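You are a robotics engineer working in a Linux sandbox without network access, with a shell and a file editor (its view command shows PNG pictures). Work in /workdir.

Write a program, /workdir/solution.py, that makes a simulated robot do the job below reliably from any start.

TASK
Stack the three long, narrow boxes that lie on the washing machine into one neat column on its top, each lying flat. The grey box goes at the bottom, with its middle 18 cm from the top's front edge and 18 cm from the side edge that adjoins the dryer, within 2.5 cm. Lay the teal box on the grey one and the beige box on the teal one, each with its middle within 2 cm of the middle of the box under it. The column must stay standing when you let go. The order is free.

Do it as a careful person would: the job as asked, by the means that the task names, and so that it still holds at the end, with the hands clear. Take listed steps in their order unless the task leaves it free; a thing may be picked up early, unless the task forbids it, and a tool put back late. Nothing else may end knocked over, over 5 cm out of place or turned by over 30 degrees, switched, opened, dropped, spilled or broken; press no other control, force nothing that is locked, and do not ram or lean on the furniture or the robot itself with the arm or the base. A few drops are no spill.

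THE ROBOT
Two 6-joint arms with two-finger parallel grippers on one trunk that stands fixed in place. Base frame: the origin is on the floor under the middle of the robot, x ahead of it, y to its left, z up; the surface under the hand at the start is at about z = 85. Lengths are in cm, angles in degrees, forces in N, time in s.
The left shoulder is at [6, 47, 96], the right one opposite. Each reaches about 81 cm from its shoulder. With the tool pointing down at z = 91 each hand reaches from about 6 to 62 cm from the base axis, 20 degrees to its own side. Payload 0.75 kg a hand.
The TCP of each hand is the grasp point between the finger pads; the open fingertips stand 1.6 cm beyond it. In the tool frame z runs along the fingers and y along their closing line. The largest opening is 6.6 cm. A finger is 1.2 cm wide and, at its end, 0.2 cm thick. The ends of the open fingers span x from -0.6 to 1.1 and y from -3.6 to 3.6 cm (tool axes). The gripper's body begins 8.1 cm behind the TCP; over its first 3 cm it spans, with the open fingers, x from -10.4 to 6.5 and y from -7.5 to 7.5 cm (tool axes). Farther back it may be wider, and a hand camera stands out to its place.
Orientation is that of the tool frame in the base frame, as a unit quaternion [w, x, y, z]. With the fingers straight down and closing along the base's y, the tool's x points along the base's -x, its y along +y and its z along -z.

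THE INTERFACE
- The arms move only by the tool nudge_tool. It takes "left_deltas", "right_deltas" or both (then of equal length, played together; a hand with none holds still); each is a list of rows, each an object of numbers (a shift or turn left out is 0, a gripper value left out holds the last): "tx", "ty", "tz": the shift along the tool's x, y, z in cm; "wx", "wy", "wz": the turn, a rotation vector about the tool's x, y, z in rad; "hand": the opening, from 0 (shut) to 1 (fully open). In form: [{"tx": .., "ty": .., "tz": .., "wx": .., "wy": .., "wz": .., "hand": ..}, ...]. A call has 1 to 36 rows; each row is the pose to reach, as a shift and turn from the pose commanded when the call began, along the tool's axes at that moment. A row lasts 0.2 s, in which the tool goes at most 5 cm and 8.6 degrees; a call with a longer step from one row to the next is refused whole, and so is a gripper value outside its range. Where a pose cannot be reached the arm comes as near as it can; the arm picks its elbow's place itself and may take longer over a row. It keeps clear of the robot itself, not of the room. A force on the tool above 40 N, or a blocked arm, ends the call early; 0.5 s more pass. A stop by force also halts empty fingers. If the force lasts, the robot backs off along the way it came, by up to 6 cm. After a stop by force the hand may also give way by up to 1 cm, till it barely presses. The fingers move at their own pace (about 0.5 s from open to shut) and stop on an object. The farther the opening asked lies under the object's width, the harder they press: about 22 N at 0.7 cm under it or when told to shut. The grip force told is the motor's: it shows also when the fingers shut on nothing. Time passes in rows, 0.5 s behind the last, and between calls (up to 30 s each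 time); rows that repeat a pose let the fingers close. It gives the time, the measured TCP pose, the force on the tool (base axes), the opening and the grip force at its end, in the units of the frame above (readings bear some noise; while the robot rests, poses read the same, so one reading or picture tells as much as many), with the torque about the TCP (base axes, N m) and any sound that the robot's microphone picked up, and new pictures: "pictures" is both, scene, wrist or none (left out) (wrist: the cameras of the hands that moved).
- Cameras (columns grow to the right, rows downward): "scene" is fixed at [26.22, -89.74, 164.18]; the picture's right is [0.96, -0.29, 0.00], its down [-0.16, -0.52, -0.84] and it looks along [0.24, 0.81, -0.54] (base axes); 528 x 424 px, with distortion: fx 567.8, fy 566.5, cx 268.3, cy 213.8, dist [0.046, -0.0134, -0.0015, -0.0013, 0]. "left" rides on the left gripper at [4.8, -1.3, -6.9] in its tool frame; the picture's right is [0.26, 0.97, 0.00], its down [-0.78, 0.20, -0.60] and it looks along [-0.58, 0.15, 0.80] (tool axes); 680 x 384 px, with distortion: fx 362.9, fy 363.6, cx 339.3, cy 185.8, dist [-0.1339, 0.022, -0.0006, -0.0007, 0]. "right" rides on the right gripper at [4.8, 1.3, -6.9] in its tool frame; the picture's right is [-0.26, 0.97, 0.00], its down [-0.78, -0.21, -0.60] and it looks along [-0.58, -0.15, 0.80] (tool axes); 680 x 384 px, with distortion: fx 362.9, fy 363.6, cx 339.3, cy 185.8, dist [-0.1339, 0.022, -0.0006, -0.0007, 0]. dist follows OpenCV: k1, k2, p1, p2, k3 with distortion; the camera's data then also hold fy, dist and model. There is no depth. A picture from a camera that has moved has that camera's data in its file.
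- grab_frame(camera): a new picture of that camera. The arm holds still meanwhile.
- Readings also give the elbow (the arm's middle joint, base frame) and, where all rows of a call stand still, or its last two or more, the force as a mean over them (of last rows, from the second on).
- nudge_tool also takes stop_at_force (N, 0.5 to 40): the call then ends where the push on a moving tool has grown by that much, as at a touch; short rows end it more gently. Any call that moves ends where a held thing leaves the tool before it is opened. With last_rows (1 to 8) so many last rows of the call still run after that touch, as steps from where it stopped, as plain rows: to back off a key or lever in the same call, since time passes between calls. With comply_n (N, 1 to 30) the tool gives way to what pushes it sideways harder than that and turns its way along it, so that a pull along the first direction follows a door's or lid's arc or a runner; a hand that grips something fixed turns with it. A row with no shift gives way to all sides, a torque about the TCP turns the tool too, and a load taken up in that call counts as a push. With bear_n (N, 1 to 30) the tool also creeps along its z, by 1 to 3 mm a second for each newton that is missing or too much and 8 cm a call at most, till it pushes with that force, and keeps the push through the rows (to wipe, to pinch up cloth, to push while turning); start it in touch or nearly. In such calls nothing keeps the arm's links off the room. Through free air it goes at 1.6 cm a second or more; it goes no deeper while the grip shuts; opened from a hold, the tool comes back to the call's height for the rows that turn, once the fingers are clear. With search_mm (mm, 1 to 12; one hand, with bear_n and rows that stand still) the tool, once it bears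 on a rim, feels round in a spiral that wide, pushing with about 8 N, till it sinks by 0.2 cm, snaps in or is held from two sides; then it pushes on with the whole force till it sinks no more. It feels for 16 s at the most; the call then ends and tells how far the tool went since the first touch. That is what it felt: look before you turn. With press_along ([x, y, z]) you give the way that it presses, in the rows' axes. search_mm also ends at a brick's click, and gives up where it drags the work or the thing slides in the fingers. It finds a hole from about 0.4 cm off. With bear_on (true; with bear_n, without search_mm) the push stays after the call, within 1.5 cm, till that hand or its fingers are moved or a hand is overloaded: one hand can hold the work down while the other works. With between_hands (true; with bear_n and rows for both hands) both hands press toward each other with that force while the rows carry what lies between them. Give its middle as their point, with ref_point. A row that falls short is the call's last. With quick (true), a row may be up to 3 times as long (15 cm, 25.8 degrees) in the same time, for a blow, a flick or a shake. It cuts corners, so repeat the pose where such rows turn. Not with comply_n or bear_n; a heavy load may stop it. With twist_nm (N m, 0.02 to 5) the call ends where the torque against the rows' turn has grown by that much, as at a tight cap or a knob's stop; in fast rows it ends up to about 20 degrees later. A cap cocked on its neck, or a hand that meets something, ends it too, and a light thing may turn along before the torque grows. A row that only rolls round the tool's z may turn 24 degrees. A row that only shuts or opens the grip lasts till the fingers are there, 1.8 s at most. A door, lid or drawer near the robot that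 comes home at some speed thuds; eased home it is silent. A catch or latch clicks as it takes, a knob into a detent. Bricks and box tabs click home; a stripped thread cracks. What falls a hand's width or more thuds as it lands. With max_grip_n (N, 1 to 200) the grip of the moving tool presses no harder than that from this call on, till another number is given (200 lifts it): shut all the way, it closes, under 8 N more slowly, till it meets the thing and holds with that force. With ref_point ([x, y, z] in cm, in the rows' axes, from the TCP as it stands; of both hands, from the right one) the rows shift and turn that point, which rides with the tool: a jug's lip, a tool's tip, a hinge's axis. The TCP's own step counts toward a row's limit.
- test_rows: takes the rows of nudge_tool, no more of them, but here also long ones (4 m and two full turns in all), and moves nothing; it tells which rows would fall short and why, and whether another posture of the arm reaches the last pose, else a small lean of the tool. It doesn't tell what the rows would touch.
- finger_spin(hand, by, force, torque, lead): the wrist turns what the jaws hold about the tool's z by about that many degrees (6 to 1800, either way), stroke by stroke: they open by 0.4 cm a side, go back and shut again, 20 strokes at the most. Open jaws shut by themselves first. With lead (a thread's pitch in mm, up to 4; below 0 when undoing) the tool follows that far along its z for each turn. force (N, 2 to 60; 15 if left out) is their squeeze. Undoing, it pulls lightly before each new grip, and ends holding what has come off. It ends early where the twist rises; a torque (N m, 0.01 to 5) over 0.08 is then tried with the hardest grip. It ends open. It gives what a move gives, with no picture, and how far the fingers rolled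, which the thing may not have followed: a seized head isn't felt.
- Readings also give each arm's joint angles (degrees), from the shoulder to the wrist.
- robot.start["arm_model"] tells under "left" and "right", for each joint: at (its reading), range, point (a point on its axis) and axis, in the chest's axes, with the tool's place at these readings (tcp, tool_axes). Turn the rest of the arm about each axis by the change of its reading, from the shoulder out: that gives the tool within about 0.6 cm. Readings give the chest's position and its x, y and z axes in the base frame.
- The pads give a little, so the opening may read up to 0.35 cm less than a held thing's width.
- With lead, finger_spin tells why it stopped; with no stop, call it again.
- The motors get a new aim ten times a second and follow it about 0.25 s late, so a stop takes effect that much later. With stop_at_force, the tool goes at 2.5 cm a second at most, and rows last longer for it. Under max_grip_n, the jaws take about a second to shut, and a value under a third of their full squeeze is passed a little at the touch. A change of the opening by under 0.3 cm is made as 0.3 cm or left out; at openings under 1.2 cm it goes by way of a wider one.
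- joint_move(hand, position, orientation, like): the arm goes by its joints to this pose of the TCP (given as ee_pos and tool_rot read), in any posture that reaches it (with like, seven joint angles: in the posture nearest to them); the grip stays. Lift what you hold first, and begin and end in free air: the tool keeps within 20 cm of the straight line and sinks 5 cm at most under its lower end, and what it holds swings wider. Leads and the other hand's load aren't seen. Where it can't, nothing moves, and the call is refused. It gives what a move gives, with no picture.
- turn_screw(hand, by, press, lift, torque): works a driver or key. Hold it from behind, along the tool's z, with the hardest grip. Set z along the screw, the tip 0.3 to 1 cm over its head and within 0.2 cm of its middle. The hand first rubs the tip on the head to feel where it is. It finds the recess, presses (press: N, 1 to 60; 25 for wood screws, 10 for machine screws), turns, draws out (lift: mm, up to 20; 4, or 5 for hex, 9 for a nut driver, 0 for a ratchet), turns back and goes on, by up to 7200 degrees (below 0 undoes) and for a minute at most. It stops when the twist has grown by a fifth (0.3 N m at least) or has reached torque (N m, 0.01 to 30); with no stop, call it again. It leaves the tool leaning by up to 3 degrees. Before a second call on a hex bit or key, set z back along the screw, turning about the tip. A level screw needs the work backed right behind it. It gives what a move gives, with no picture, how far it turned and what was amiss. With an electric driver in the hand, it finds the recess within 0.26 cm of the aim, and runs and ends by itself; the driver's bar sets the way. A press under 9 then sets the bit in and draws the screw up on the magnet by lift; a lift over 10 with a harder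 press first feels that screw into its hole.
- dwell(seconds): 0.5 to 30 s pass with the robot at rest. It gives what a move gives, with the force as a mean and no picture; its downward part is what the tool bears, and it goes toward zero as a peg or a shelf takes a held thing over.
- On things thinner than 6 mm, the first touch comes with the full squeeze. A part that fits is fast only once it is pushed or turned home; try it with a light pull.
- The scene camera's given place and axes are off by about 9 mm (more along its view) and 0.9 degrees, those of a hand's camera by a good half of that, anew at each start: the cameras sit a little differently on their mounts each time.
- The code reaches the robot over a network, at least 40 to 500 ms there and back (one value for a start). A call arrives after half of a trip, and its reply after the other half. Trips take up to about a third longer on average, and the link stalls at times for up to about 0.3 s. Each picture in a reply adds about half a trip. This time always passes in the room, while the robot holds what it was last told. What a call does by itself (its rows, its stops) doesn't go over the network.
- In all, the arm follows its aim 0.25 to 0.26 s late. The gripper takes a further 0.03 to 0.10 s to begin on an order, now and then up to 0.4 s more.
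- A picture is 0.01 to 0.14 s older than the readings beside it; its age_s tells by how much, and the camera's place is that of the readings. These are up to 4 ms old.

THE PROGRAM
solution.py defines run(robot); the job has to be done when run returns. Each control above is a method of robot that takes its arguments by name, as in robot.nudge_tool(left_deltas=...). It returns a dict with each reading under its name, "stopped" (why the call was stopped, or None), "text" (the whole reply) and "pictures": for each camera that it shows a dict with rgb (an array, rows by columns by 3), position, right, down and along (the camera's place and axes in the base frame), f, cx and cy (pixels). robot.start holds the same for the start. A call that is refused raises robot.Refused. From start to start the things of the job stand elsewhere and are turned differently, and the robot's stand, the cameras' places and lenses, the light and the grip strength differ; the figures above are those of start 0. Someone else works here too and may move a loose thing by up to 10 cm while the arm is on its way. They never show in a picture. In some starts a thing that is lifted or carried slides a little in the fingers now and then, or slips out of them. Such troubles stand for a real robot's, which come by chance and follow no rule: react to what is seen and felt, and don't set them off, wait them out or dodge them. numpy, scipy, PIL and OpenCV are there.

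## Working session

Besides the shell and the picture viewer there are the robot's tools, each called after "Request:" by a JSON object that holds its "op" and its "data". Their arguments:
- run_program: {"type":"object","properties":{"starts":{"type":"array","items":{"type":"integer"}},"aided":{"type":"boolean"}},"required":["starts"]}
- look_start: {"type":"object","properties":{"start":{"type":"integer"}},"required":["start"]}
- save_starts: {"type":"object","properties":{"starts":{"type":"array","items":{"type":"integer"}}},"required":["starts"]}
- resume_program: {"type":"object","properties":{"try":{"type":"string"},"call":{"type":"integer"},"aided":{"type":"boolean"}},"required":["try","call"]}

Start 0 reads:
clock: 0.0
left_ee_pos: [28.11, 21.59, 113.73]
left_tool_rot: [-0.003, 0.001, 1.0, 0.003]
left_ft_force: [-0.6, 0.8, -0.2]
left_wrist_torque: [0.03, 0.03, 0.01]
left_opening: 6.61
left_gripper_force: 0.0
left_joint angles: [49.0, -2.2, 0.0, 77.7, 0.0, 105.0, 48.8]
left_elbow: [9.21, 43.4, 126.2]
right_ee_pos: [28.38, -6.01, 107.13]
right_tool_rot: [-0.004, 0.0, 1.0, -0.006]
right_ft_force: [1.2, -0.5, 0.2]
right_wrist_torque: [0.01, -0.05, 0.0]
right_opening: 6.61
right_gripper_force: 0.1
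right_joint angles: [61.4, 23.9, 0.0, 54.3, 0.1, 102.6, 61.3]
right_elbow: [14.41, -31.5, 121.0]
chest position: [-0.0, 0.01, 96.0]
chest axes: [[1.0, -0.0002, 0.0], [0.0002, 1.0, 0.0], [0.0, 0.0, 1.0]]
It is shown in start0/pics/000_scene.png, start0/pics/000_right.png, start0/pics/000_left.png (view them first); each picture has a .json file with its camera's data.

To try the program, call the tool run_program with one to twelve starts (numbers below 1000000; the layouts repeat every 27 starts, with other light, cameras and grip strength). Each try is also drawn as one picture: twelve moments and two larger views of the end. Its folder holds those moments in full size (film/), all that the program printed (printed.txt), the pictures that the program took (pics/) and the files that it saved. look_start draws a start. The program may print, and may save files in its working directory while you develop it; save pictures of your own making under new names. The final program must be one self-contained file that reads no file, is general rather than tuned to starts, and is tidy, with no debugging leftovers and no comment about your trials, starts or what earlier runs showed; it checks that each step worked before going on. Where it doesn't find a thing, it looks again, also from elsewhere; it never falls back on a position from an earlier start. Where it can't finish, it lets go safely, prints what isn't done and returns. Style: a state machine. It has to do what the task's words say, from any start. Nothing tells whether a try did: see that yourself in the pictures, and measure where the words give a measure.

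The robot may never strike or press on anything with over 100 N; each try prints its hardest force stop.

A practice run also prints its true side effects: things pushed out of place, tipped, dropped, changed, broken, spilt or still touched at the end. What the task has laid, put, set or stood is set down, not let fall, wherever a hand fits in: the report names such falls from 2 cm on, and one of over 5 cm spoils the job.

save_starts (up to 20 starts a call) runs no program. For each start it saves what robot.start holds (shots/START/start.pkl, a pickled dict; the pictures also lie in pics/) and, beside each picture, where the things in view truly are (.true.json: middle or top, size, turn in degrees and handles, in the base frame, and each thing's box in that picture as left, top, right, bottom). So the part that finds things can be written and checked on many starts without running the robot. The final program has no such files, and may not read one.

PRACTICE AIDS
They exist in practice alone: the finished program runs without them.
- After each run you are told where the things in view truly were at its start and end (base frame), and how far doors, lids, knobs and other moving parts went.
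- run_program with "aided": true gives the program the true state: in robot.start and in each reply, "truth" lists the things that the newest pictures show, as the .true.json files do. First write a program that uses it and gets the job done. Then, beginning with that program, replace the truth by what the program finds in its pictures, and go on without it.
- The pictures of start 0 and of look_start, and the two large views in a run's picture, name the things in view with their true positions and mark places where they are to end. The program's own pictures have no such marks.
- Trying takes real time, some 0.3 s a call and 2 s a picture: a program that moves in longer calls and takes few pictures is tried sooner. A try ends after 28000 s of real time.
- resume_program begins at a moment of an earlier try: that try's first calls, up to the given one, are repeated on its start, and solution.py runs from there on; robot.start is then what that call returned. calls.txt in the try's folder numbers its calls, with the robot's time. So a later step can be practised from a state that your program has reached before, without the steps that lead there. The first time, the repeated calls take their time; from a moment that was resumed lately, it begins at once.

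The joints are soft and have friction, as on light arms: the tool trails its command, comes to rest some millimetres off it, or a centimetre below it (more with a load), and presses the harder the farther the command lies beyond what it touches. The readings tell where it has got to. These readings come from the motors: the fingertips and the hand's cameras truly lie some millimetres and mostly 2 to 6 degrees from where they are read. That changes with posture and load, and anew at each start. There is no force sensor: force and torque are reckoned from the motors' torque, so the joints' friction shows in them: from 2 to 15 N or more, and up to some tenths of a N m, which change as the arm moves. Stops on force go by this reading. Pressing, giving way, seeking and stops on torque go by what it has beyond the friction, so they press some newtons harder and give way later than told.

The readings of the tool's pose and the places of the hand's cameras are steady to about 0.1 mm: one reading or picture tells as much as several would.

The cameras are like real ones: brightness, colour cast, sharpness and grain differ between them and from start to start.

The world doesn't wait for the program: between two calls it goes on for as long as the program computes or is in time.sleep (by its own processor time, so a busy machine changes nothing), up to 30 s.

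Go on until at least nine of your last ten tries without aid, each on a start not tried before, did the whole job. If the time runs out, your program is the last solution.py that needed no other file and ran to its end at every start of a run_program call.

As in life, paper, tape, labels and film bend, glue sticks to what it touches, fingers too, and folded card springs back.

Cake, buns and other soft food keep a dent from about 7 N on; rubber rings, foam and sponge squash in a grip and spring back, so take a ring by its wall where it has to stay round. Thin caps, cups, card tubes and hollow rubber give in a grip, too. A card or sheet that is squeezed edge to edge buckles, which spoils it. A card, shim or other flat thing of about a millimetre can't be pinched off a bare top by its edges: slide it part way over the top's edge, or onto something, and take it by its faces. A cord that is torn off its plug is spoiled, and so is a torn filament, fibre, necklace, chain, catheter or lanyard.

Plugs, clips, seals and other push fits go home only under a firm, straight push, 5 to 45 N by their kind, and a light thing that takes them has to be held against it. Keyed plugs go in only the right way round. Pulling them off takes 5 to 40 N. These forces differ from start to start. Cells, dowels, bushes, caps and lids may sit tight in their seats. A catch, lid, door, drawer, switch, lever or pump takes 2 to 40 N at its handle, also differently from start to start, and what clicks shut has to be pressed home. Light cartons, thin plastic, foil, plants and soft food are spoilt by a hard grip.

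```bash
cd /workdir; ls -laR . | head -50; cat start0/pics/*.json; nproc; free -g; python3 -c "import sys, numpy, scipy, cv2; print(sys.version, numpy.__version__, scipy.__version__, cv2.__version__)"
```

```text
.:
total 16
drwxr-xr-x  4 agent agent 4096 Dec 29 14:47 .
drwxr-xr-x 22 root  root  4096 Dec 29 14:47 ..
drwxr-xr-x  2 agent agent 4096 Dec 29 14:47 pics
drwxr-xr-x  3 agent agent 4096 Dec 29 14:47 start0

./pics:
total 8
drwxr-xr-x 2 agent agent 4096 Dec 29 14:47 .
drwxr-xr-x 4 agent agent 4096 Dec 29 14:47 ..

./start0:
total 12
drwxr-xr-x 3 agent agent 4096 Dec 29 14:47 .
drwxr-xr-x 4 agent agent 4096 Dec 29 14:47 ..
drwxr-xr-x 2 agent agent 4096 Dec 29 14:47 pics

./start0/pics:
total 1008
drwxr-xr-x 2 agent agent   4096 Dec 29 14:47 .
drwxr-xr-x 3 agent agent   4096 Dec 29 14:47 ..
-rw-r--r-- 1 agent agent    273 Jan  1  1970 000_left.json
-rw-r--r-- 1 agent agent 309226 Jan  1  1970 000_left.png
-rw-r--r-- 1 agent agent    276 Jan  1  1970 000_right.json
-rw-r--r-- 1 agent agent 376293 Jan  1  1970 000_right.png
-rw-r--r-- 1 agent agent    274 Jan  1  1970 000_scene.json
-rw-r--r-- 1 agent agent 322273 Jan  1  1970 000_scene.png
{"position": [23.36, 20.39, 120.71], "right": [-0.2544, 0.967, 0.0092], "down": [0.7795, 0.1993, 0.5938], "along": [0.5724, 0.1583, -0.8046], "f": 362.9, "cx": 339.3, "cy": 185.8, "fy": 363.6, "dist": [-0.1339, 0.022, -0.0006, -0.0007, 0], "model": "radial", "age_s": 0.04}{"position": [23.58, -4.66, 114.1], "right": [0.2547, 0.9669, -0.0131], "down": [0.7801, -0.1975, 0.5937], "along": [0.5715, -0.1614, -0.8046], "f": 362.9, "cx": 339.3, "cy": 185.8, "fy": 363.6, "dist": [-0.1339, 0.022, -0.0006, -0.0007, 0], "model": "radial", "age_s": 0.023}{"position": [26.22, -89.74, 164.18], "right": [0.9572, -0.2896, 0.0], "down": [-0.1558,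 -0.515, -0.8429], "along": [0.2441, 0.8068, -0.5381], "f": 567.8, "cx": 268.3, "cy": 213.8, "fy": 566.5, "dist": [0.046, -0.0134, -0.0015, -0.0013, 0], "model": "radial", "age_s": 0.08}2
               total        used        free      shared  buff/cache   available
Mem:               3           0           3           0           0           3
Swap:              0           0           0
3.13.15 (main, Aug  5 2026, 12:25:43) [GCC 15.3.0] 2.3.5 1.16.1 4.12.0
```

View /workdir/start0/pics/000_scene.png

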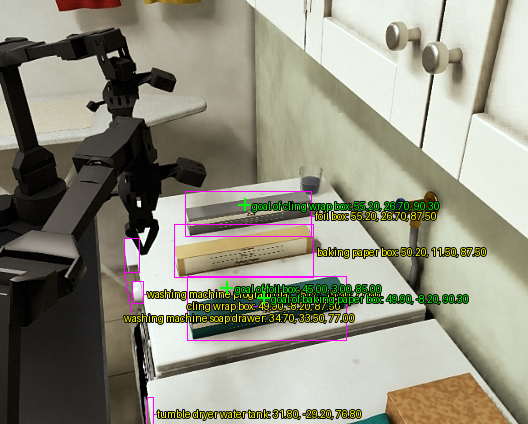

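View /workdir/start0/pics/000_right.png

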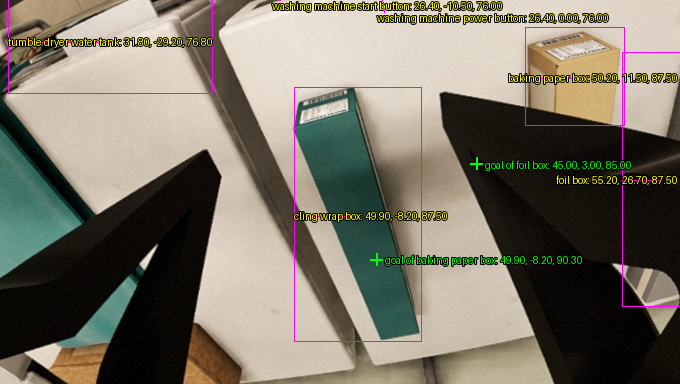

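View /workdir/start0/pics/000_left.png

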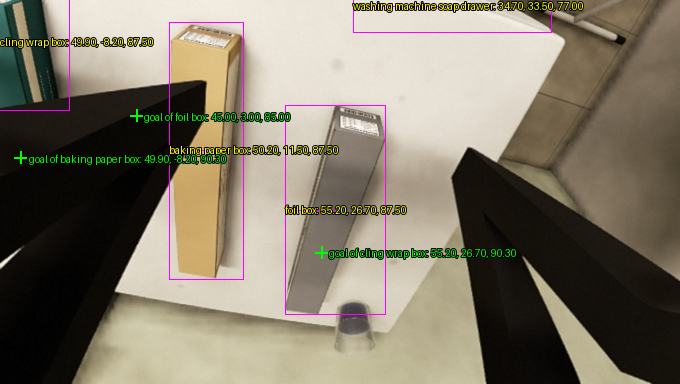

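Request:
{"op": "save_starts", "data": {"starts": [0,1,2,3,4,5,6,7,8,9,10,11,12,13,14,15,16,17,18,19]}}

```text
shots/0: start.pkl, pics/000_scene.true.json, pics/000_right.true.json, pics/000_left.true.json
shots/1: start.pkl, pics/000_scene.true.json, pics/000_right.true.json, pics/000_left.true.json
shots/2: start.pkl, pics/000_scene.true.json, pics/000_right.true.json, pics/000_left.true.json
shots/3: start.pkl, pics/000_scene.true.json, pics/000_right.true.json, pics/000_left.true.json
shots/4: start.pkl, pics/000_scene.true.json, pics/000_right.true.json, pics/000_left.true.json
shots/5: start.pkl, pics/000_scene.true.json, pics/000_right.true.json, pics/000_left.true.json
shots/6: start.pkl, pics/000_scene.true.json, pics/000_right.true.json, pics/000_left.true.json
shots/7: start.pkl, pics/000_scene.true.json, pics/000_right.true.json, pics/000_left.true.json
shots/8: start.pkl, pics/000_scene.true.json, pics/000_right.true.json, pics/000_left.true.json
shots/9: start.pkl, pics/000_scene.true.json, pics/000_right.true.json, pics/000_left.true.json
shots/10: start.pkl, pics/000_scene.true.json, pics/000_right.true.json, pics/000_left.true.json
shots/11: start.pkl, pics/000_scene.true.json, pics/000_right.true.json, pics/000_left.true.json
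shots/12: start.pkl, pics/000_scene.true.json, pics/000_right.true.json, pics/000_left.true.json
shots/13: start.pkl, pics/000_scene.true.json, pics/000_right.true.json, pics/000_left.true.json
shots/14: start.pkl, pics/000_scene.true.json, pics/000_right.true.json, pics/000_left.true.json
shots/15: start.pkl, pics/000_scene.true.json, pics/000_right.true.json, pics/000_left.true.json
shots/16: start.pkl, pics/000_scene.true.json, pics/000_right.true.json, pics/000_left.true.json
shots/17: start.pkl, pics/000_scene.true.json, pics/000_right.true.json, pics/000_left.true.json
shots/18: start.pkl, pics/000_scene.true.json, pics/000_right.true.json, pics/000_left.true.json
shots/19: start.pkl, pics/000_scene.true.json, pics/000_right.true.json, pics/000_left.true.json
```

```bash
cd /workdir; ls -R shots/0; cat shots/0/pics/*.true.json; python3 -c "
import pickle
d=pickle.load(open('shots/0/start.pkl','rb'))
def show(d,i=0):
    for k,v in d.items():
        if isinstance(v,dict):
            print(' '*i,k); show(v,i+2)
        elif hasattr(v,'shape') and v.size>20: print(' '*i,k,v.shape,v.dtype)
        else: print(' '*i,k,repr(v))
show(d)
"
```

```text
shots/0:
pics
start.pkl

shots/0/pics:
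000_left.json
000_left.png
000_left.true.json
000_right.json
000_right.png
000_right.true.json
000_scene.json
000_scene.png
000_scene.true.json
{"time_s": 0.0, "things": [{"name": "foil box", "centre": [55.2, 26.7, 87.5], "size": [31.0, 5.0, 5.0], "yaw": 0.0, "tilt": 0, "foot_top_z": [85.0, 90.0], "box": [285, 105, 385, 314]}, {"name": "washing machine top", "top": [54.5, 15.0, 85.0], "size": [58.0, 53.0], "yaw": -90.0}, {"name": "cling wrap box", "centre": [49.9, -8.2, 87.5], "size": [31.0, 5.0, 5.0], "yaw": 0.0, "tilt": 0, "foot_top_z": [85.0, 90.0], "box": [-24, -24, 69, 110]}, {"name": "baking paper box", "centre": [50.2, 11.5, 87.5], "size": [31.0, 5.0, 5.0], "yaw": 0.0, "tilt": 0, "foot_top_z": [85.0, 90.0], "box": [169, 22, 243, 279]}, {"name": "washing machine start button", "centre": [26.4, -10.5, 76.0], "handles": [[26.2, -10.5, 76.0]], "moves": "slides", "axis": [1.0, 0.0, 0.0], "now": -0.0, "shut_open": [0.0, 0.2]}, {"name": "washing machine power button", "centre": [26.4, 0.0, 76.0], "handles": [[26.2, 0.0, 76.0]], "moves": "slides", "axis": [1.0, 0.0, 0.0], "now": -0.0, "shut_open": [0.0, 0.2]}, {"name": "washing machine program dial", "centre": [25.6, 15.5, 77.6], "handles": [[25.4, 15.5, 77.6]], "moves": "turns", "axis": [1.0, 0.0, 0.0], "pivot": [26.6, 15.5, 77.6], "now": 0.0, "shut_open": [0.0, 315.0]}, {"name": "tumble dryer water tank", "centre": [31.8, -29.2, 76.8], "handles": [[22.2, -29.0, 75.1]], "moves": "slides", "axis": [-1.0, 0.0, 0.0], "now": 0.0, "shut_open": [0.0, 20.0]}, {"name": "washing machine soap drawer", "centre": [34.7, 33.5, 77.0], "handles": [[24.2, 34.0, 75.1]], "moves": "slides", "axis": [-1.0, 0.0, 0.0], "now": 0.0, "shut_open": [0.0, 20.0], "box": [353, -42, 551, 32]}]}{"time_s": 0.0, "things": [{"name": "foil box", "centre":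 [55.2, 26.7, 87.5], "size": [31.0, 5.0, 5.0], "yaw": 0.0, "tilt": 0, "foot_top_z": [85.0, 90.0], "box": [622, 52, 698, 306]}, {"name": "washing machine top", "top": [54.5, 15.0, 85.0], "size": [58.0, 53.0], "yaw": -90.0}, {"name": "cling wrap box", "centre": [49.9, -8.2, 87.5], "size": [31.0, 5.0, 5.0], "yaw": 0.0, "tilt": 0, "foot_top_z": [85.0, 90.0], "box": [294, 87, 421, 341]}, {"name": "baking paper box", "centre": [50.2, 11.5, 87.5], "size": [31.0, 5.0, 5.0], "yaw": 0.0, "tilt": 0, "foot_top_z": [85.0, 90.0], "box": [525, 27, 624, 125]}, {"name": "washing machine start button", "centre": [26.4, -10.5, 76.0], "handles": [[26.2, -10.5, 76.0]], "moves": "slides", "axis": [1.0, 0.0, 0.0], "now": -0.0, "shut_open": [0.0, 0.2], "box": [272, -13, 288, -3]}, {"name": "washing machine power button", "centre": [26.4, 0.0, 76.0], "handles": [[26.2, 0.0, 76.0]], "moves": "slides", "axis": [1.0, 0.0, 0.0], "now": -0.0, "shut_open": [0.0, 0.2], "box": [377, -41, 392, -37]}, {"name": "washing machine program dial", "centre": [25.6, 15.5, 77.6], "handles": [[25.4, 15.5, 77.6]], "moves": "turns", "axis": [1.0, 0.0, 0.0], "pivot": [26.6, 15.5, 77.6], "now": 0.0, "shut_open": [0.0, 315.0]}, {"name": "tumble dryer water tank", "centre": [31.8, -29.2, 76.8], "handles": [[22.2, -29.0, 75.1]], "moves": "slides", "axis": [-1.0, 0.0, 0.0], "now": 0.0, "shut_open": [0.0, 20.0], "box": [8, -14, 212, 93]}, {"name": "washing machine soap drawer", "centre": [34.7, 33.5, 77.0], "handles": [[24.2, 34.0, 75.1]], "moves": "slides", "axis": [-1.0, 0.0, 0.0], "now": 0.0, "shut_open": [0.0, 20.0]}]}{"time_s": 0.0, "things": [{"name": "foil box", "centre": [55.2, 26.7, 87.5], "size": [31.0, 5.0, 5.0], "yaw": 0.0, "tilt": 0, "foot_top_z": [85.0, 90.0], "box": [185, 191, 311, 236]}, {"name": "washing machine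 top", "top": [54.5, 15.0, 85.0], "size": [58.0, 53.0], "yaw": -90.0}, {"name": "cling wrap box", "centre": [49.9, -8.2, 87.5], "size": [31.0, 5.0, 5.0], "yaw": 0.0, "tilt": 0, "foot_top_z": [85.0, 90.0], "box": [187, 276, 346, 340]}, {"name": "baking paper box", "centre": [50.2, 11.5, 87.5], "size": [31.0, 5.0, 5.0], "yaw": 0.0, "tilt": 0, "foot_top_z": [85.0, 90.0], "box": [174, 224, 313, 277]}, {"name": "washing machine start button", "centre": [26.4, -10.5, 76.0], "handles": [[26.2, -10.5, 76.0]], "moves": "slides", "axis": [1.0, 0.0, 0.0], "now": -0.0, "shut_open": [0.0, 0.2]}, {"name": "washing machine power button", "centre": [26.4, 0.0, 76.0], "handles": [[26.2, 0.0, 76.0]], "moves": "slides", "axis": [1.0, 0.0, 0.0], "now": -0.0, "shut_open": [0.0, 0.2]}, {"name": "washing machine program dial", "centre": [25.6, 15.5, 77.6], "handles": [[25.4, 15.5, 77.6]], "moves": "turns", "axis": [1.0, 0.0, 0.0], "pivot": [26.6, 15.5, 77.6], "now": 0.0, "shut_open": [0.0, 315.0], "box": [132, 281, 143, 303]}, {"name": "tumble dryer water tank", "centre": [31.8, -29.2, 76.8], "handles": [[22.2, -29.0, 75.1]], "moves": "slides", "axis": [-1.0, 0.0, 0.0], "now": 0.0, "shut_open": [0.0, 20.0], "box": [147, 397, 153, 430]}, {"name": "washing machine soap drawer", "centre": [34.7, 33.5, 77.0], "handles": [[24.2, 34.0, 75.1]], "moves": "slides", "axis": [-1.0, 0.0, 0.0], "now": 0.0, "shut_open": [0.0, 20.0], "box": [124, 238, 139, 272]}]} stopped None
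 text 'clock: 0.0\nleft_ee_pos: [28.11, 21.59, 113.73]\nleft_tool_rot: [-0.003, 0.001, 1.0, 0.003]\nleft_ft_force: [-0.6, 0.8, -0.2]\nleft_wrist_torque: [0.03, 0.03, 0.01]\nleft_opening: 6.61\nleft_gripper_force: 0.0\nleft_joint angles: [49.0, -2.2, 0.0, 77.7, 0.0, 105.0, 48.8]\nleft_elbow: [9.21, 43.4, 126.2]\nright_ee_pos: [28.38, -6.01, 107.13]\nright_tool_rot: [-0.004, 0.0, 1.0, -0.006]\nright_ft_force: [1.2, -0.5, 0.2]\nright_wrist_torque: [0.01, -0.05, 0.0]\nright_opening: 6.61\nright_gripper_force: 0.1\nright_joint angles: [61.4, 23.9, 0.0, 54.3, 0.1, 102.6, 61.3]\nright_elbow: [14.41, -31.5, 121.0]\nchest position: [-0.0, 0.01, 96.0]\nchest axes: [[1.0, -0.0002, 0.0], [0.0002, 1.0, 0.0], [0.0, 0.0, 1.0]]'
 clock 0.0
 left_ee_pos [28.11, 21.59, 113.73]
 left_tool_rot [-0.003, 0.001, 1.0, 0.003]
 left_ft_force [-0.6, 0.8, -0.2]
 left_wrist_torque [0.03, 0.03, 0.01]
 left_opening 6.61
 left_gripper_force 0.0
 left_joint angles [49.0, -2.2, 0.0, 77.7, 0.0, 105.0, 48.8]
 left_elbow [9.21, 43.4, 126.2]
 right_ee_pos [28.38, -6.01, 107.13]
 right_tool_rot [-0.004, 0.0, 1.0, -0.006]
 right_ft_force [1.2, -0.5, 0.2]
 right_wrist_torque [0.01, -0.05, 0.0]
 right_opening 6.61
 right_gripper_force 0.1
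 right_joint angles [61.4, 23.9, 0.0, 54.3, 0.1, 102.6, 61.3]
 right_elbow [14.41, -31.5, 121.0]
 chest position [-0.0, 0.01, 96.0]
 chest axes [[1.0, -0.0002, 0.0], [0.0002, 1.0, 0.0], [0.0, 0.0, 1.0]]
 pictures
   scene
     position array([ 26.22, -89.74, 164.18])
     right array([ 0.9572, -0.2896,  0.    ])
     down array([-0.1558, -0.515 , -0.8429])
     along array([ 0.2441,  0.8068, -0.5381])
     f 567.8
     cx 268.3
     cy 213.8
     fy 566.5
     dist array([ 0.046 , -0.0134, -0.0015, -0.0013,  0.    ])
     model 'radial'
     age_s 0.08
     rgb (424, 528, 3) uint8
   right
     position array([ 23.58,  -4.66, 114.1 ])
     right array([ 0.2547,  0.9669, -0.0131])
     down array([ 0.7801, -0.1975,  0.5937])
     along array([ 0.5715, -0.1614, -0.8046])
     f 362.9
     cx 339.3
     cy 185.8
     fy 363.6
     dist array([-0.1339,  0.022 , -0.0006, -0.0007,  0.    ])
     model 'radial'
     age_s 0.023
     rgb (384, 680, 3) uint8
   left
     position array([ 23.36,  20.39, 120.71])
     right array([-0.2544,  0.967 ,  0.0092])
     down array([0.7795, 0.1993, 0.5938])
     along array([ 0.5724,  0.1583, -0.8046])
     f 362.9
     cx 339.3
     cy 185.8
     fy 363.6
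     dist array([-0.1339,  0.022 , -0.0006, -0.0007,  0.    ])
     model 'radial'
     age_s 0.04
     rgb (384, 680, 3) uint8
 arm_model
   left
     at [48.95, -2.16, 0.0, 77.71, -0.01, 105.03, 48.79]
     range [[-175.0, 175.0], [-104.0, 70.0], [0.0, 0.0], [2.0, 178.0], [-175.0, 175.0], [-105.0, 126.0], [-175.0, 175.0]]
     point [[6.0, 47.0, -4.8], [6.0, 47.0, 0.0], [6.0, 47.0, 0.0], [9.16, 43.37, 30.2], [21.88, 28.76, 35.19], [28.24, 21.46, 37.69], [28.17, 21.54, 27.22]]
     axis [[0.0, 0.0, -1.0], [0.7542, 0.6567, 0.0], [0.0, 0.0, 0.0], [0.7542, 0.6567, 0.0], [-0.6359, 0.7303, -0.2496], [0.7541, 0.6567, 0.0001], [0.0065, -0.0076, 1.0]]
     slides [False, False, False, False, False, False, False]
     tcp [28.12, 21.61, 17.72]
     tool_axes [[-1.0, 0.0021, 0.0057], [0.0021, 1.0, 0.0076], [-0.0057, 0.0076, -1.0]]
   right
     at [61.36, 23.94, 0.0, 54.3, 0.07, 102.61, 61.29]
     range [[-175.0, 175.0], [-104.0, 70.0], [0.0, 0.0], [2.0, 178.0], [-175.0, 175.0], [-105.0, 126.0], [-175.0, 175.0]]
     point [[6.0, -47.0, -4.81], [6.0, -47.0, 0.0], [6.0, -47.0, 0.0], [14.44, -31.54, 25.0], [23.83, -14.36, 29.08], [28.52, -5.76, 31.12], [28.44, -5.89, 20.65]]
     axis [[0.0, 0.0, 1.0], [-0.8776, 0.4793, 0.0], [0.0, 0.0, 0.0], [-0.8776, 0.4793, 0.0], [0.4693, 0.8592, 0.2039], [-0.8777, 0.4791, 0.0012], [-0.0081, -0.0124, -0.9999]]
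     slides [False, False, False, False, False, False, False]
     tcp [28.37, -6.01, 11.15]
     tool_axes [[-1.0, -0.0007, 0.0073], [-0.0008, 0.9999, -0.0124], [-0.0073, -0.0124, -0.9999]]
```

Request:
{"op": "save_starts", "data": {"starts": [20,21,22,23,24,25,26,27,28,29,30,31,32,33,34,35,36,37,38,39]}}

```text
shots/20: start.pkl, pics/000_scene.true.json, pics/000_right.true.json, pics/000_left.true.json
shots/21: start.pkl, pics/000_scene.true.json, pics/000_right.true.json, pics/000_left.true.json
shots/22: start.pkl, pics/000_scene.true.json, pics/000_right.true.json, pics/000_left.true.json
shots/23: start.pkl, pics/000_scene.true.json, pics/000_right.true.json, pics/000_left.true.json
shots/24: start.pkl, pics/000_scene.true.json, pics/000_right.true.json, pics/000_left.true.json
shots/25: start.pkl, pics/000_scene.true.json, pics/000_right.true.json, pics/000_left.true.json
shots/26: start.pkl, pics/000_scene.true.json, pics/000_right.true.json, pics/000_left.true.json
shots/27: start.pkl, pics/000_scene.true.json, pics/000_right.true.json, pics/000_left.true.json
shots/28: start.pkl, pics/000_scene.true.json, pics/000_right.true.json, pics/000_left.true.json
shots/29: start.pkl, pics/000_scene.true.json, pics/000_right.true.json, pics/000_left.true.json
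shots/30: start.pkl, pics/000_scene.true.json, pics/000_right.true.json, pics/000_left.true.json
shots/31: start.pkl, pics/000_scene.true.json, pics/000_right.true.json, pics/000_left.true.json
shots/32: start.pkl, pics/000_scene.true.json, pics/000_right.true.json, pics/000_left.true.json
shots/33: start.pkl, pics/000_scene.true.json, pics/000_right.true.json, pics/000_left.true.json
shots/34: start.pkl, pics/000_scene.true.json, pics/000_right.true.json, pics/000_left.true.json
shots/35: start.pkl, pics/000_scene.true.json, pics/000_right.true.json, pics/000_left.true.json
shots/36: start.pkl, pics/000_scene.true.json, pics/000_right.true.json, pics/000_left.true.json
shots/37: start.pkl, pics/000_scene.true.json, pics/000_right.true.json, pics/000_left.true.json
shots/38: start.pkl, pics/000_scene.true.json, pics/000_right.true.json, pics/000_left.true.json
shots/39: start.pkl, pics/000_scene.true.json, pics/000_right.true.json, pics/000_left.true.json
```

```bash
cd /workdir; cat > summ.py <<'E'
import pickle, json, sys, numpy as np, cv2
for s in range(40):
    d=pickle.load(open(f'shots/{s}/start.pkl','rb'))
    th={}
    for c in ['scene','left','right']:
        for t in json.load(open(f'shots/{s}/pics/000_{c}.true.json'))['things']:
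            th[t['name']]=t
    print(s, 'L',d['left_ee_pos'],'R',d['right_ee_pos'],'cam',d['pictures']['scene']['position'], d['chest position'])
    for n,t in th.items():
        if 'size' in t: print('    ',n,t.get('centre',t.get('top')),t['size'],t['yaw'])
        elif 'tank' in n: print('    ',n,t['centre'],t['axis'])
E
python3 summ.py
```

```text
0 L [28.11, 21.59, 113.73] R [28.38, -6.01, 107.13] cam [ 26.22 -89.74 164.18] [-0.0, 0.01, 96.0]
     foil box [55.2, 26.7, 87.5] [31.0, 5.0, 5.0] 0.0
     washing machine top [54.5, 15.0, 85.0] [58.0, 53.0] -90.0
     cling wrap box [49.9, -8.2, 87.5] [31.0, 5.0, 5.0] 0.0
     baking paper box [50.2, 11.5, 87.5] [31.0, 5.0, 5.0] 0.0
     tumble dryer water tank [31.8, -29.2, 76.8] [-1.0, 0.0, 0.0]
1 L [30.91, 73.76, 107.75] R [27.89, -7.96, 109.34] cam [ 38.75 110.56 159.89] [-0.01, 0.02, 96.01]
     foil box [49.3, 22.2, 87.5] [31.0, 5.0, 5.0] 0.0
     washing machine top [54.5, 10.0, 85.0] [58.0, 53.0] -90.0
     cling wrap box [56.9, -14.8, 87.5] [31.0, 5.0, 5.0] 0.0
     baking paper box [55.1, 9.7, 87.5] [31.0, 5.0, 5.0] 0.0
     tumble dryer water tank [31.8, -34.2, 76.8] [-1.0, 0.0, 0.0]
2 L [29.26, 20.02, 113.58] R [28.62, -4.79, 108.33] cam [ 37.59 -32.07 173.  ] [0.0, -0.0, 95.99]
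     foil box [55.6, 33.7, 87.5] [31.0, 5.0, 5.0] 0.0
     washing machine top [54.5, 20.0, 85.0] [58.0, 53.0] -90.0
     cling wrap box [51.5, -5.3, 87.5] [31.0, 5.0, 5.0] 0.0
     baking paper box [60.4, 22.0, 87.5] [31.0, 5.0, 5.0] 0.0
     tumble dryer water tank [31.8, -24.2, 76.8] [-1.0, 0.0, 0.0]
3 L [32.17, 26.69, 111.42] R [28.75, -3.81, 105.03] cam [ 30.19  66.21 173.64] [0.01, -0.01, 96.0]
     foil box [55.5, 33.9, 87.5] [31.0, 5.0, 5.0] 0.0
     washing machine top [54.5, 20.0, 85.0] [58.0, 53.0] -90.0
     cling wrap box [60.3, -4.8, 87.5] [31.0, 5.0, 5.0] 0.0
     baking paper box [54.3, 19.0, 87.5] [31.0, 5.0, 5.0] 0.0
     tumble dryer water tank [31.8, -24.2, 76.8] [-1.0, 0.0, 0.0]
4 L [25.74, 77.57, 103.98] R [28.42, -5.71, 105.08] cam [ 36.58 112.65 155.56] [-0.02, 0.01, 96.0]
     foil box [57.9, 33.5, 87.5] [31.0, 5.0, 5.0] 0.0
     washing machine top [54.5, 20.0, 85.0] [58.0, 53.0] -90.0
     cling wrap box [51.2, -6.9, 87.5] [31.0, 5.0, 5.0] 0.0
     baking paper box [50.3, 18.7, 87.5] [31.0, 5.0, 5.0] 0.0
     tumble dryer water tank [31.8, -24.2, 76.8] [-1.0, 0.0, 0.0]
5 L [20.64, 69.55, 112.08] R [28.84, -3.01, 104.95] cam [ 15.28 -37.23 209.72] [-0.01, 0.02, 95.99]
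     foil box [55.7, 31.9, 87.5] [31.0, 5.0, 5.0] 0.0
     washing machine top [59.5, 20.0, 85.0] [58.0, 53.0] -90.0
     cling wrap box [54.2, -4.5, 87.5] [31.0, 5.0, 5.0] 0.0
     baking paper box [64.8, 21.9, 87.5] [31.0, 5.0, 5.0] 0.0
     tumble dryer water tank [36.8, -24.2, 76.8] [-1.0, 0.0, 0.0]
6 L [40.39, 29.96, 105.17] R [28.79, -3.57, 104.93] cam [  3.78 -90.73 213.71] [0.0, 0.01, 96.01]
     foil box [50.7, 32.4, 87.5] [31.0, 5.0, 5.0] 0.0
     washing machine top [54.5, 20.0, 85.0] [58.0, 53.0] -90.0
     cling wrap box [52.2, -6.4, 87.5] [31.0, 5.0, 5.0] 0.0
     baking paper box [60.6, 22.0, 87.5] [31.0, 5.0, 5.0] 0.0
     tumble dryer water tank [31.8, -24.2, 76.8] [-1.0, 0.0, 0.0]
     detergent cup [75.0, 41.2, 88.5] [6.4, 6.1, 7.0] -90.0
7 L [31.7, 27.35, 111.06] R [28.55, -4.81, 105.0] cam [ 41.81  88.91 156.34] [-0.01, -0.0, 96.01]
     foil box [60.2, 32.0, 87.5] [31.0, 5.0, 5.0] 0.0
     washing machine top [54.5, 20.0, 85.0] [58.0, 53.0] -90.0
     cling wrap box [52.7, -3.6, 87.5] [31.0, 5.0, 5.0] 0.0
     baking paper box [53.1, 18.2, 87.5] [31.0, 5.0, 5.0] 0.0
     tumble dryer water tank [31.8, -24.2, 76.8] [-1.0, 0.0, 0.0]
8 L [30.73, 73.69, 103.94] R [33.71, -10.77, 104.99] cam [ 22.48 -57.46 205.99] [0.01, -0.0, 96.0]
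     foil box [58.6, 22.0, 87.5] [31.0, 5.0, 5.0] 0.0
     washing machine top [54.5, 10.0, 85.0] [58.0, 53.0] -90.0
     cling wrap box [62.1, -13.9, 87.5] [31.0, 5.0, 5.0] 0.0
     baking paper box [51.2, 11.6, 87.5] [31.0, 5.0, 5.0] 0.0
9 L [33.23, 25.51, 109.19] R [28.54, -5.04, 104.99] cam [ 50.95  82.   161.58] [-0.01, -0.0, 96.01]
     foil box [50.3, 34.9, 87.5] [31.0, 5.0, 5.0] 0.0
     washing machine top [54.5, 20.0, 85.0] [58.0, 53.0] -90.0
     cling wrap box [49.9, -6.6, 87.5] [31.0, 5.0, 5.0] 0.0
     baking paper box [58.4, 18.9, 87.5] [31.0, 5.0, 5.0] 0.0
     tumble dryer water tank [31.8, -24.2, 76.8] [-1.0, 0.0, 0.0]
10 L [37.9, 23.92, 105.15] R [28.27, -6.52, 105.04] cam [ 27.08 -83.95 180.03] [0.0, -0.01, 96.0]
     foil box [48.5, 23.1, 87.5] [31.0, 5.0, 5.0] 0.0
     washing machine top [54.5, 10.0, 85.0] [58.0, 53.0] -90.0
     cling wrap box [62.1, -13.0, 87.5] [31.0, 5.0, 5.0] 0.0
     baking paper box [50.1, 9.1, 87.5] [31.0, 5.0, 5.0] 0.0
     tumble dryer water tank [31.8, -34.2, 76.8] [-1.0, 0.0, 0.0]
     detergent cup [76.8, 33.0, 88.5] [6.4, 6.1, 7.0] -90.0
11 L [29.11, 75.13, 103.95] R [27.8, -8.09, 105.07] cam [ 52.72 111.9  157.8 ] [0.01, -0.01, 96.01]
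     foil box [62.8, 29.6, 87.5] [31.0, 5.0, 5.0] 0.0
     washing machine top [59.5, 15.0, 85.0] [58.0, 53.0] -90.0
     cling wrap box [67.3, -11.8, 87.5] [31.0, 5.0, 5.0] 0.0
     baking paper box [67.6, 12.9, 87.5] [31.0, 5.0, 5.0] 0.0
     tumble dryer water tank [36.8, -29.2, 76.8] [-1.0, 0.0, 0.0]
12 L [30.27, 18.43, 111.75] R [33.59, -11.17, 105.09] cam [ 39.1   81.8  159.92] [-0.0, 0.0, 95.98]
     foil box [51.6, 29.1, 87.5] [31.0, 5.0, 5.0] 0.0
     cling wrap box [62.7, -9.1, 87.5] [31.0, 5.0, 5.0] 0.0
     baking paper box [57.3, 17.8, 87.5] [31.0, 5.0, 5.0] 0.0
     tumble dryer water tank [31.8, -29.2, 76.8] [-1.0, 0.0, 0.0]
13 L [36.34, 20.74, 105.14] R [27.78, -8.3, 105.03] cam [ 42.49  74.1  163.78] [-0.01, 0.02, 95.99]
     foil box [60.1, 22.0, 87.5] [31.0, 5.0, 5.0] 0.0
     cling wrap box [57.5, -16.3, 87.5] [31.0, 5.0, 5.0] 0.0
     baking paper box [56.1, 12.8, 87.5] [31.0, 5.0, 5.0] 0.0
     tumble dryer water tank [31.8, -34.2, 76.8] [-1.0, 0.0, 0.0]
     detergent cup [75.0, 34.9, 88.5] [6.4, 6.1, 7.0] -90.0
14 L [27.69, 76.39, 107.41] R [27.84, -8.07, 107.48] cam [ 14.28 100.23 213.4 ] [-0.01, -0.0, 96.0]
     foil box [61.3, 29.4, 87.5] [31.0, 5.0, 5.0] 0.0
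     cling wrap box [53.3, -8.2, 87.5] [31.0, 5.0, 5.0] 0.0
     baking paper box [56.9, 17.5, 87.5] [31.0, 5.0, 5.0] 0.0
     tumble dryer water tank [31.8, -29.2, 76.8] [-1.0, 0.0, 0.0]
15 L [34.71, 30.2, 108.66] R [28.12, -7.08, 105.03] cam [ 23.61 -44.37 157.46] [0.0, -0.01, 95.99]
     foil box [52.1, 34.0, 87.5] [31.0, 5.0, 5.0] 0.0
     cling wrap box [55.8, -5.6, 87.5] [31.0, 5.0, 5.0] 0.0
     baking paper box [53.5, 16.3, 87.5] [31.0, 5.0, 5.0] 0.0
     tumble dryer water tank [31.8, -24.2, 76.8] [-1.0, 0.0, 0.0]
16 L [33.16, 25.56, 111.01] R [28.4, -5.88, 104.99] cam [ 71.24  91.83 149.15] [-0.02, 0.0, 96.01]
     foil box [58.2, 32.3, 87.5] [31.0, 5.0, 5.0] 0.0
     washing machine top [54.5, 20.0, 85.0] [58.0, 53.0] -90.0
     cling wrap box [56.5, -3.2, 87.5] [31.0, 5.0, 5.0] 0.0
     baking paper box [48.1, 16.5, 87.5] [31.0, 5.0, 5.0] 0.0
     tumble dryer water tank [31.8, -24.2, 76.8] [-1.0, 0.0, 0.0]
17 L [39.36, 28.83, 105.2] R [28.55, -5.17, 104.99] cam [ -6.66  80.36 190.17] [0.0, 0.01, 95.99]
     foil box [50.8, 26.5, 87.5] [31.0, 5.0, 5.0] 0.0
     cling wrap box [56.4, -10.0, 87.5] [31.0, 5.0, 5.0] 0.0
     baking paper box [55.9, 17.7, 87.5] [31.0, 5.0, 5.0] 0.0
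     tumble dryer water tank [31.8, -29.2, 76.8] [-1.0, 0.0, 0.0]
     detergent cup [78.7, 38.0, 88.5] [6.4, 6.1, 7.0] -90.0
18 L [35.11, 22.74, 105.2] R [28.15, -6.79, 105.04] cam [ 37.23  73.4  171.04] [0.01, 0.01, 96.0]
     foil box [54.0, 31.0, 87.5] [31.0, 5.0, 5.0] 0.0
     cling wrap box [57.9, -3.4, 87.5] [31.0, 5.0, 5.0] 0.0
     baking paper box [56.8, 22.8, 87.5] [31.0, 5.0, 5.0] 0.0
     tumble dryer water tank [31.8, -24.2, 76.8] [-1.0, 0.0, 0.0]
19 L [40.03, 41.57, 108.87] R [28.98, -1.81, 104.96] cam [ 32.19 -27.45 171.28] [0.01, -0.01, 96.01]
     foil box [59.0, 36.5, 87.5] [31.0, 5.0, 5.0] 0.0
     washing machine top [54.5, 25.0, 85.0] [58.0, 53.0] -90.0
     cling wrap box [49.4, 0.2, 87.5] [31.0, 5.0, 5.0] 0.0
     baking paper box [59.4, 26.1, 87.5] [31.0, 5.0, 5.0] 0.0
     tumble dryer water tank [31.8, -19.2, 76.8] [-1.0, 0.0, 0.0]
     detergent cup [78.5, 48.0, 88.5] [6.4, 6.1, 7.0] -90.0
20 L [25.17, 77.47, 109.63] R [28.82, -3.18, 104.91] cam [ -3.53  95.19 206.5 ] [-0.02, 0.0, 96.01]
     foil box [58.9, 33.0, 87.5] [31.0, 5.0, 5.0] 0.0
     washing machine top [54.5, 20.0, 85.0] [58.0, 53.0] -90.0
     cling wrap box [51.3, -5.2, 87.5] [31.0, 5.0, 5.0] 0.0
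     baking paper box [48.5, 20.4, 87.5] [31.0, 5.0, 5.0] 0.0
     tumble dryer water tank [31.8, -24.2, 76.8] [-1.0, 0.0, 0.0]
21 L [19.9, 70.04, 115.63] R [28.38, -5.91, 104.96] cam [ 27.75 107.38 153.53] [0.01, -0.02, 96.0]
     foil box [52.4, 34.9, 87.5] [31.0, 5.0, 5.0] 0.0
     washing machine top [54.5, 20.0, 85.0] [58.0, 53.0] -90.0
     cling wrap box [54.3, -3.5, 87.5] [31.0, 5.0, 5.0] 0.0
     baking paper box [49.1, 17.1, 87.5] [31.0, 5.0, 5.0] 0.0
     tumble dryer water tank [31.8, -24.2, 76.8] [-1.0, 0.0, 0.0]
22 L [29.86, 19.04, 112.97] R [28.08, -7.07, 105.08] cam [ 19.22 -35.66 168.43] [0.01, 0.01, 95.98]
     foil box [51.2, 27.2, 87.5] [31.0, 5.0, 5.0] 0.0
     cling wrap box [52.3, -10.2, 87.5] [31.0, 5.0, 5.0] 0.0
     baking paper box [51.1, 14.0, 87.5] [31.0, 5.0, 5.0] 0.0
     tumble dryer water tank [31.8, -29.2, 76.8] [-1.0, 0.0, 0.0]
23 L [20.77, 69.53, 114.99] R [28.28, -6.38, 105.0] cam [ 28.5  -25.32 177.55] [0.01, -0.02, 95.98]
     foil box [58.6, 32.2, 87.5] [31.0, 5.0, 5.0] 0.0
     cling wrap box [56.3, -4.2, 87.5] [31.0, 5.0, 5.0] 0.0
     baking paper box [51.0, 16.6, 87.5] [31.0, 5.0, 5.0] 0.0
     tumble dryer water tank [31.8, -24.2, 76.8] [-1.0, 0.0, 0.0]
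24 L [25.74, 77.67, 106.99] R [28.66, -4.28, 104.97] cam [ 32.39  90.79 179.76] [-0.03, -0.01, 96.0]
     foil box [62.9, 32.7, 87.5] [31.0, 5.0, 5.0] 0.0
     washing machine top [54.5, 20.0, 85.0] [58.0, 53.0] -90.0
     cling wrap box [48.8, -4.8, 87.5] [31.0, 5.0, 5.0] 0.0
     baking paper box [52.1, 18.1, 87.5] [31.0, 5.0, 5.0] 0.0
     tumble dryer water tank [31.8, -24.2, 76.8] [-1.0, 0.0, 0.0]
25 L [34.47, 23.68, 107.2] R [28.6, -4.64, 105.02] cam [ 21.12  94.51 193.75] [0.01, -0.0, 95.98]
     foil box [50.3, 33.0, 87.5] [31.0, 5.0, 5.0] 0.0
     washing machine top [54.5, 20.0, 85.0] [58.0, 53.0] -90.0
     cling wrap box [49.3, -6.0, 87.5] [31.0, 5.0, 5.0] 0.0
     baking paper box [62.7, 17.3, 87.5] [31.0, 5.0, 5.0] 0.0
     tumble dryer water tank [31.8, -24.2, 76.8] [-1.0, 0.0, 0.0]
26 L [31.5, 27.62, 111.92] R [28.33, -6.28, 105.07] cam [ 24.15  70.3  167.9 ] [-0.0, -0.01, 96.0]
     foil box [51.3, 33.7, 87.5] [31.0, 5.0, 5.0] 0.0
     washing machine top [54.5, 20.0, 85.0] [58.0, 53.0] -90.0
     cling wrap box [58.9, -5.8, 87.5] [31.0, 5.0, 5.0] 0.0
     baking paper box [52.8, 16.9, 87.5] [31.0, 5.0, 5.0] 0.0
     tumble dryer water tank [31.8, -24.2, 76.8] [-1.0, 0.0, 0.0]
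27 L [28.23, 75.92, 106.14] R [33.62, -11.14, 105.06] cam [ 27.94 106.   165.53] [-0.01, -0.01, 96.02]
     foil box [55.2, 26.7, 87.5] [31.0, 5.0, 5.0] 0.0
     washing machine top [54.5, 15.0, 85.0] [58.0, 53.0] -90.0
     cling wrap box [49.9, -8.2, 87.5] [31.0, 5.0, 5.0] 0.0
     baking paper box [50.2, 11.5, 87.5] [31.0, 5.0, 5.0] 0.0
     tumble dryer water tank [31.8, -29.2, 76.8] [-1.0, 0.0, 0.0]
28 L [30.81, 73.64, 103.64] R [33.37, -11.87, 105.07] cam [ -4.01  71.78 175.84] [0.0, 0.01, 96.0]
     foil box [49.3, 22.2, 87.5] [31.0, 5.0, 5.0] 0.0
     washing machine top [54.5, 10.0, 85.0] [58.0, 53.0] -90.0
     cling wrap box [56.9, -14.8, 87.5] [31.0, 5.0, 5.0] 0.0
     baking paper box [55.1, 9.7, 87.5] [31.0, 5.0, 5.0] 0.0
     tumble dryer water tank [31.8, -34.2, 76.8] [-1.0, 0.0, 0.0]
29 L [33.76, 24.71, 105.19] R [28.28, -6.33, 105.04] cam [ 35.55 -31.6  172.91] [-0.01, -0.01, 96.02]
     foil box [55.6, 33.7, 87.5] [31.0, 5.0, 5.0] 0.0
     washing machine top [54.5, 20.0, 85.0] [58.0, 53.0] -90.0
     cling wrap box [51.5, -5.3, 87.5] [31.0, 5.0, 5.0] 0.0
     baking paper box [60.4, 22.0, 87.5] [31.0, 5.0, 5.0] 0.0
     tumble dryer water tank [31.8, -24.2, 76.8] [-1.0, 0.0, 0.0]
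30 L [38.54, 30.9, 109.64] R [28.25, -6.4, 105.07] cam [ 22.05 -45.6  155.15] [-0.0, -0.0, 95.99]
     foil box [55.5, 33.9, 87.5] [31.0, 5.0, 5.0] 0.0
     cling wrap box [60.3, -4.8, 87.5] [31.0, 5.0, 5.0] 0.0
     baking paper box [54.3, 19.0, 87.5] [31.0, 5.0, 5.0] 0.0
     tumble dryer water tank [31.8, -24.2, 76.8] [-1.0, 0.0, 0.0]
31 L [20.57, 69.52, 111.15] R [28.3, -6.35, 105.06] cam [   0.65 -109.36  190.61] [0.02, -0.01, 96.02]
     foil box [57.9, 33.5, 87.5] [31.0, 5.0, 5.0] 0.0
     cling wrap box [51.2, -6.9, 87.5] [31.0, 5.0, 5.0] 0.0
     baking paper box [50.3, 18.7, 87.5] [31.0, 5.0, 5.0] 0.0
     tumble dryer water tank [31.8, -24.2, 76.8] [-1.0, 0.0, 0.0]
32 L [25.57, 77.17, 111.02] R [28.92, -2.09, 104.97] cam [-27.2   94.52 186.5 ] [0.0, -0.0, 96.02]
     foil box [55.7, 31.9, 87.5] [31.0, 5.0, 5.0] 0.0
     cling wrap box [54.2, -4.5, 87.5] [31.0, 5.0, 5.0] 0.0
     baking paper box [64.8, 21.9, 87.5] [31.0, 5.0, 5.0] 0.0
     tumble dryer water tank [36.8, -24.2, 76.8] [-1.0, 0.0, 0.0]
33 L [30.78, 28.32, 117.47] R [28.14, -6.99, 104.99] cam [ 30.18 -32.12 171.15] [0.0, 0.0, 96.0]
     foil box [50.7, 32.4, 87.5] [31.0, 5.0, 5.0] 0.0
     washing machine top [54.5, 20.0, 85.0] [58.0, 53.0] -90.0
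     cling wrap box [52.2, -6.4, 87.5] [31.0, 5.0, 5.0] 0.0
     baking paper box [60.6, 22.0, 87.5] [31.0, 5.0, 5.0] 0.0
     tumble dryer water tank [31.8, -24.2, 76.8] [-1.0, 0.0, 0.0]
34 L [25.47, 77.22, 108.0] R [28.49, -5.44, 107.85] cam [ 32.61 113.85 207.25] [-0.0, 0.02, 96.0]
     foil box [60.2, 32.0, 87.5] [31.0, 5.0, 5.0] 0.0
     washing machine top [54.5, 20.0, 85.0] [58.0, 53.0] -90.0
     cling wrap box [52.7, -3.6, 87.5] [31.0, 5.0, 5.0] 0.0
     baking paper box [53.1, 18.2, 87.5] [31.0, 5.0, 5.0] 0.0
     tumble dryer water tank [31.8, -24.2, 76.8] [-1.0, 0.0, 0.0]
35 L [30.78, 73.74, 107.36] R [27.22, -10.02, 110.13] cam [ 28.7  110.58 157.68] [-0.01, 0.01, 96.01]
     foil box [58.6, 22.0, 87.5] [31.0, 5.0, 5.0] 0.0
     cling wrap box [62.1, -13.9, 87.5] [31.0, 5.0, 5.0] 0.0
     baking paper box [51.2, 11.6, 87.5] [31.0, 5.0, 5.0] 0.0
     tumble dryer water tank [31.8, -34.2, 76.8] [-1.0, 0.0, 0.0]
36 L [26.75, 23.34, 116.32] R [28.51, -5.22, 104.98] cam [ 52.96  86.23 156.58] [-0.01, -0.01, 95.99]
     foil box [50.3, 34.9, 87.5] [31.0, 5.0, 5.0] 0.0
     washing machine top [54.5, 20.0, 85.0] [58.0, 53.0] -90.0
     cling wrap box [49.9, -6.6, 87.5] [31.0, 5.0, 5.0] 0.0
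     baking paper box [58.4, 18.9, 87.5] [31.0, 5.0, 5.0] 0.0
     tumble dryer water tank [31.8, -24.2, 76.8] [-1.0, 0.0, 0.0]
37 L [30.5, 73.94, 103.97] R [27.54, -9.16, 108.76] cam [ 45.93 108.56 164.64] [0.02, 0.01, 96.0]
     foil box [48.5, 23.1, 87.5] [31.0, 5.0, 5.0] 0.0
     washing machine top [54.5, 10.0, 85.0] [58.0, 53.0] -90.0
     cling wrap box [62.1, -13.0, 87.5] [31.0, 5.0, 5.0] 0.0
     baking paper box [50.1, 9.1, 87.5] [31.0, 5.0, 5.0] 0.0
     tumble dryer water tank [31.8, -34.2, 76.8] [-1.0, 0.0, 0.0]
38 L [29.09, 75.1, 103.91] R [28.31, -6.25, 105.04] cam [ 18.46  89.28 173.03] [0.0, 0.02, 96.0]
     foil box [62.8, 29.6, 87.5] [31.0, 5.0, 5.0] 0.0
     washing machine top [59.5, 15.0, 85.0] [58.0, 53.0] -90.0
     cling wrap box [67.3, -11.8, 87.5] [31.0, 5.0, 5.0] 0.0
     baking paper box [67.6, 12.9, 87.5] [31.0, 5.0, 5.0] 0.0
     tumble dryer water tank [36.8, -29.2, 76.8] [-1.0, 0.0, 0.0]
39 L [40.49, 30.34, 105.1] R [28.68, -4.29, 105.02] cam [ 67.41  83.96 156.01] [0.02, 0.01, 96.0]
     foil box [51.6, 29.1, 87.5] [31.0, 5.0, 5.0] 0.0
     cling wrap box [62.7, -9.1, 87.5] [31.0, 5.0, 5.0] 0.0
     baking paper box [57.3, 17.8, 87.5] [31.0, 5.0, 5.0] 0.0
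     tumble dryer water tank [31.8, -29.2, 76.8] [-1.0, 0.0, 0.0]
     detergent cup [78.1, 38.0, 88.5] [6.4, 6.1, 7.0] -90.0
```

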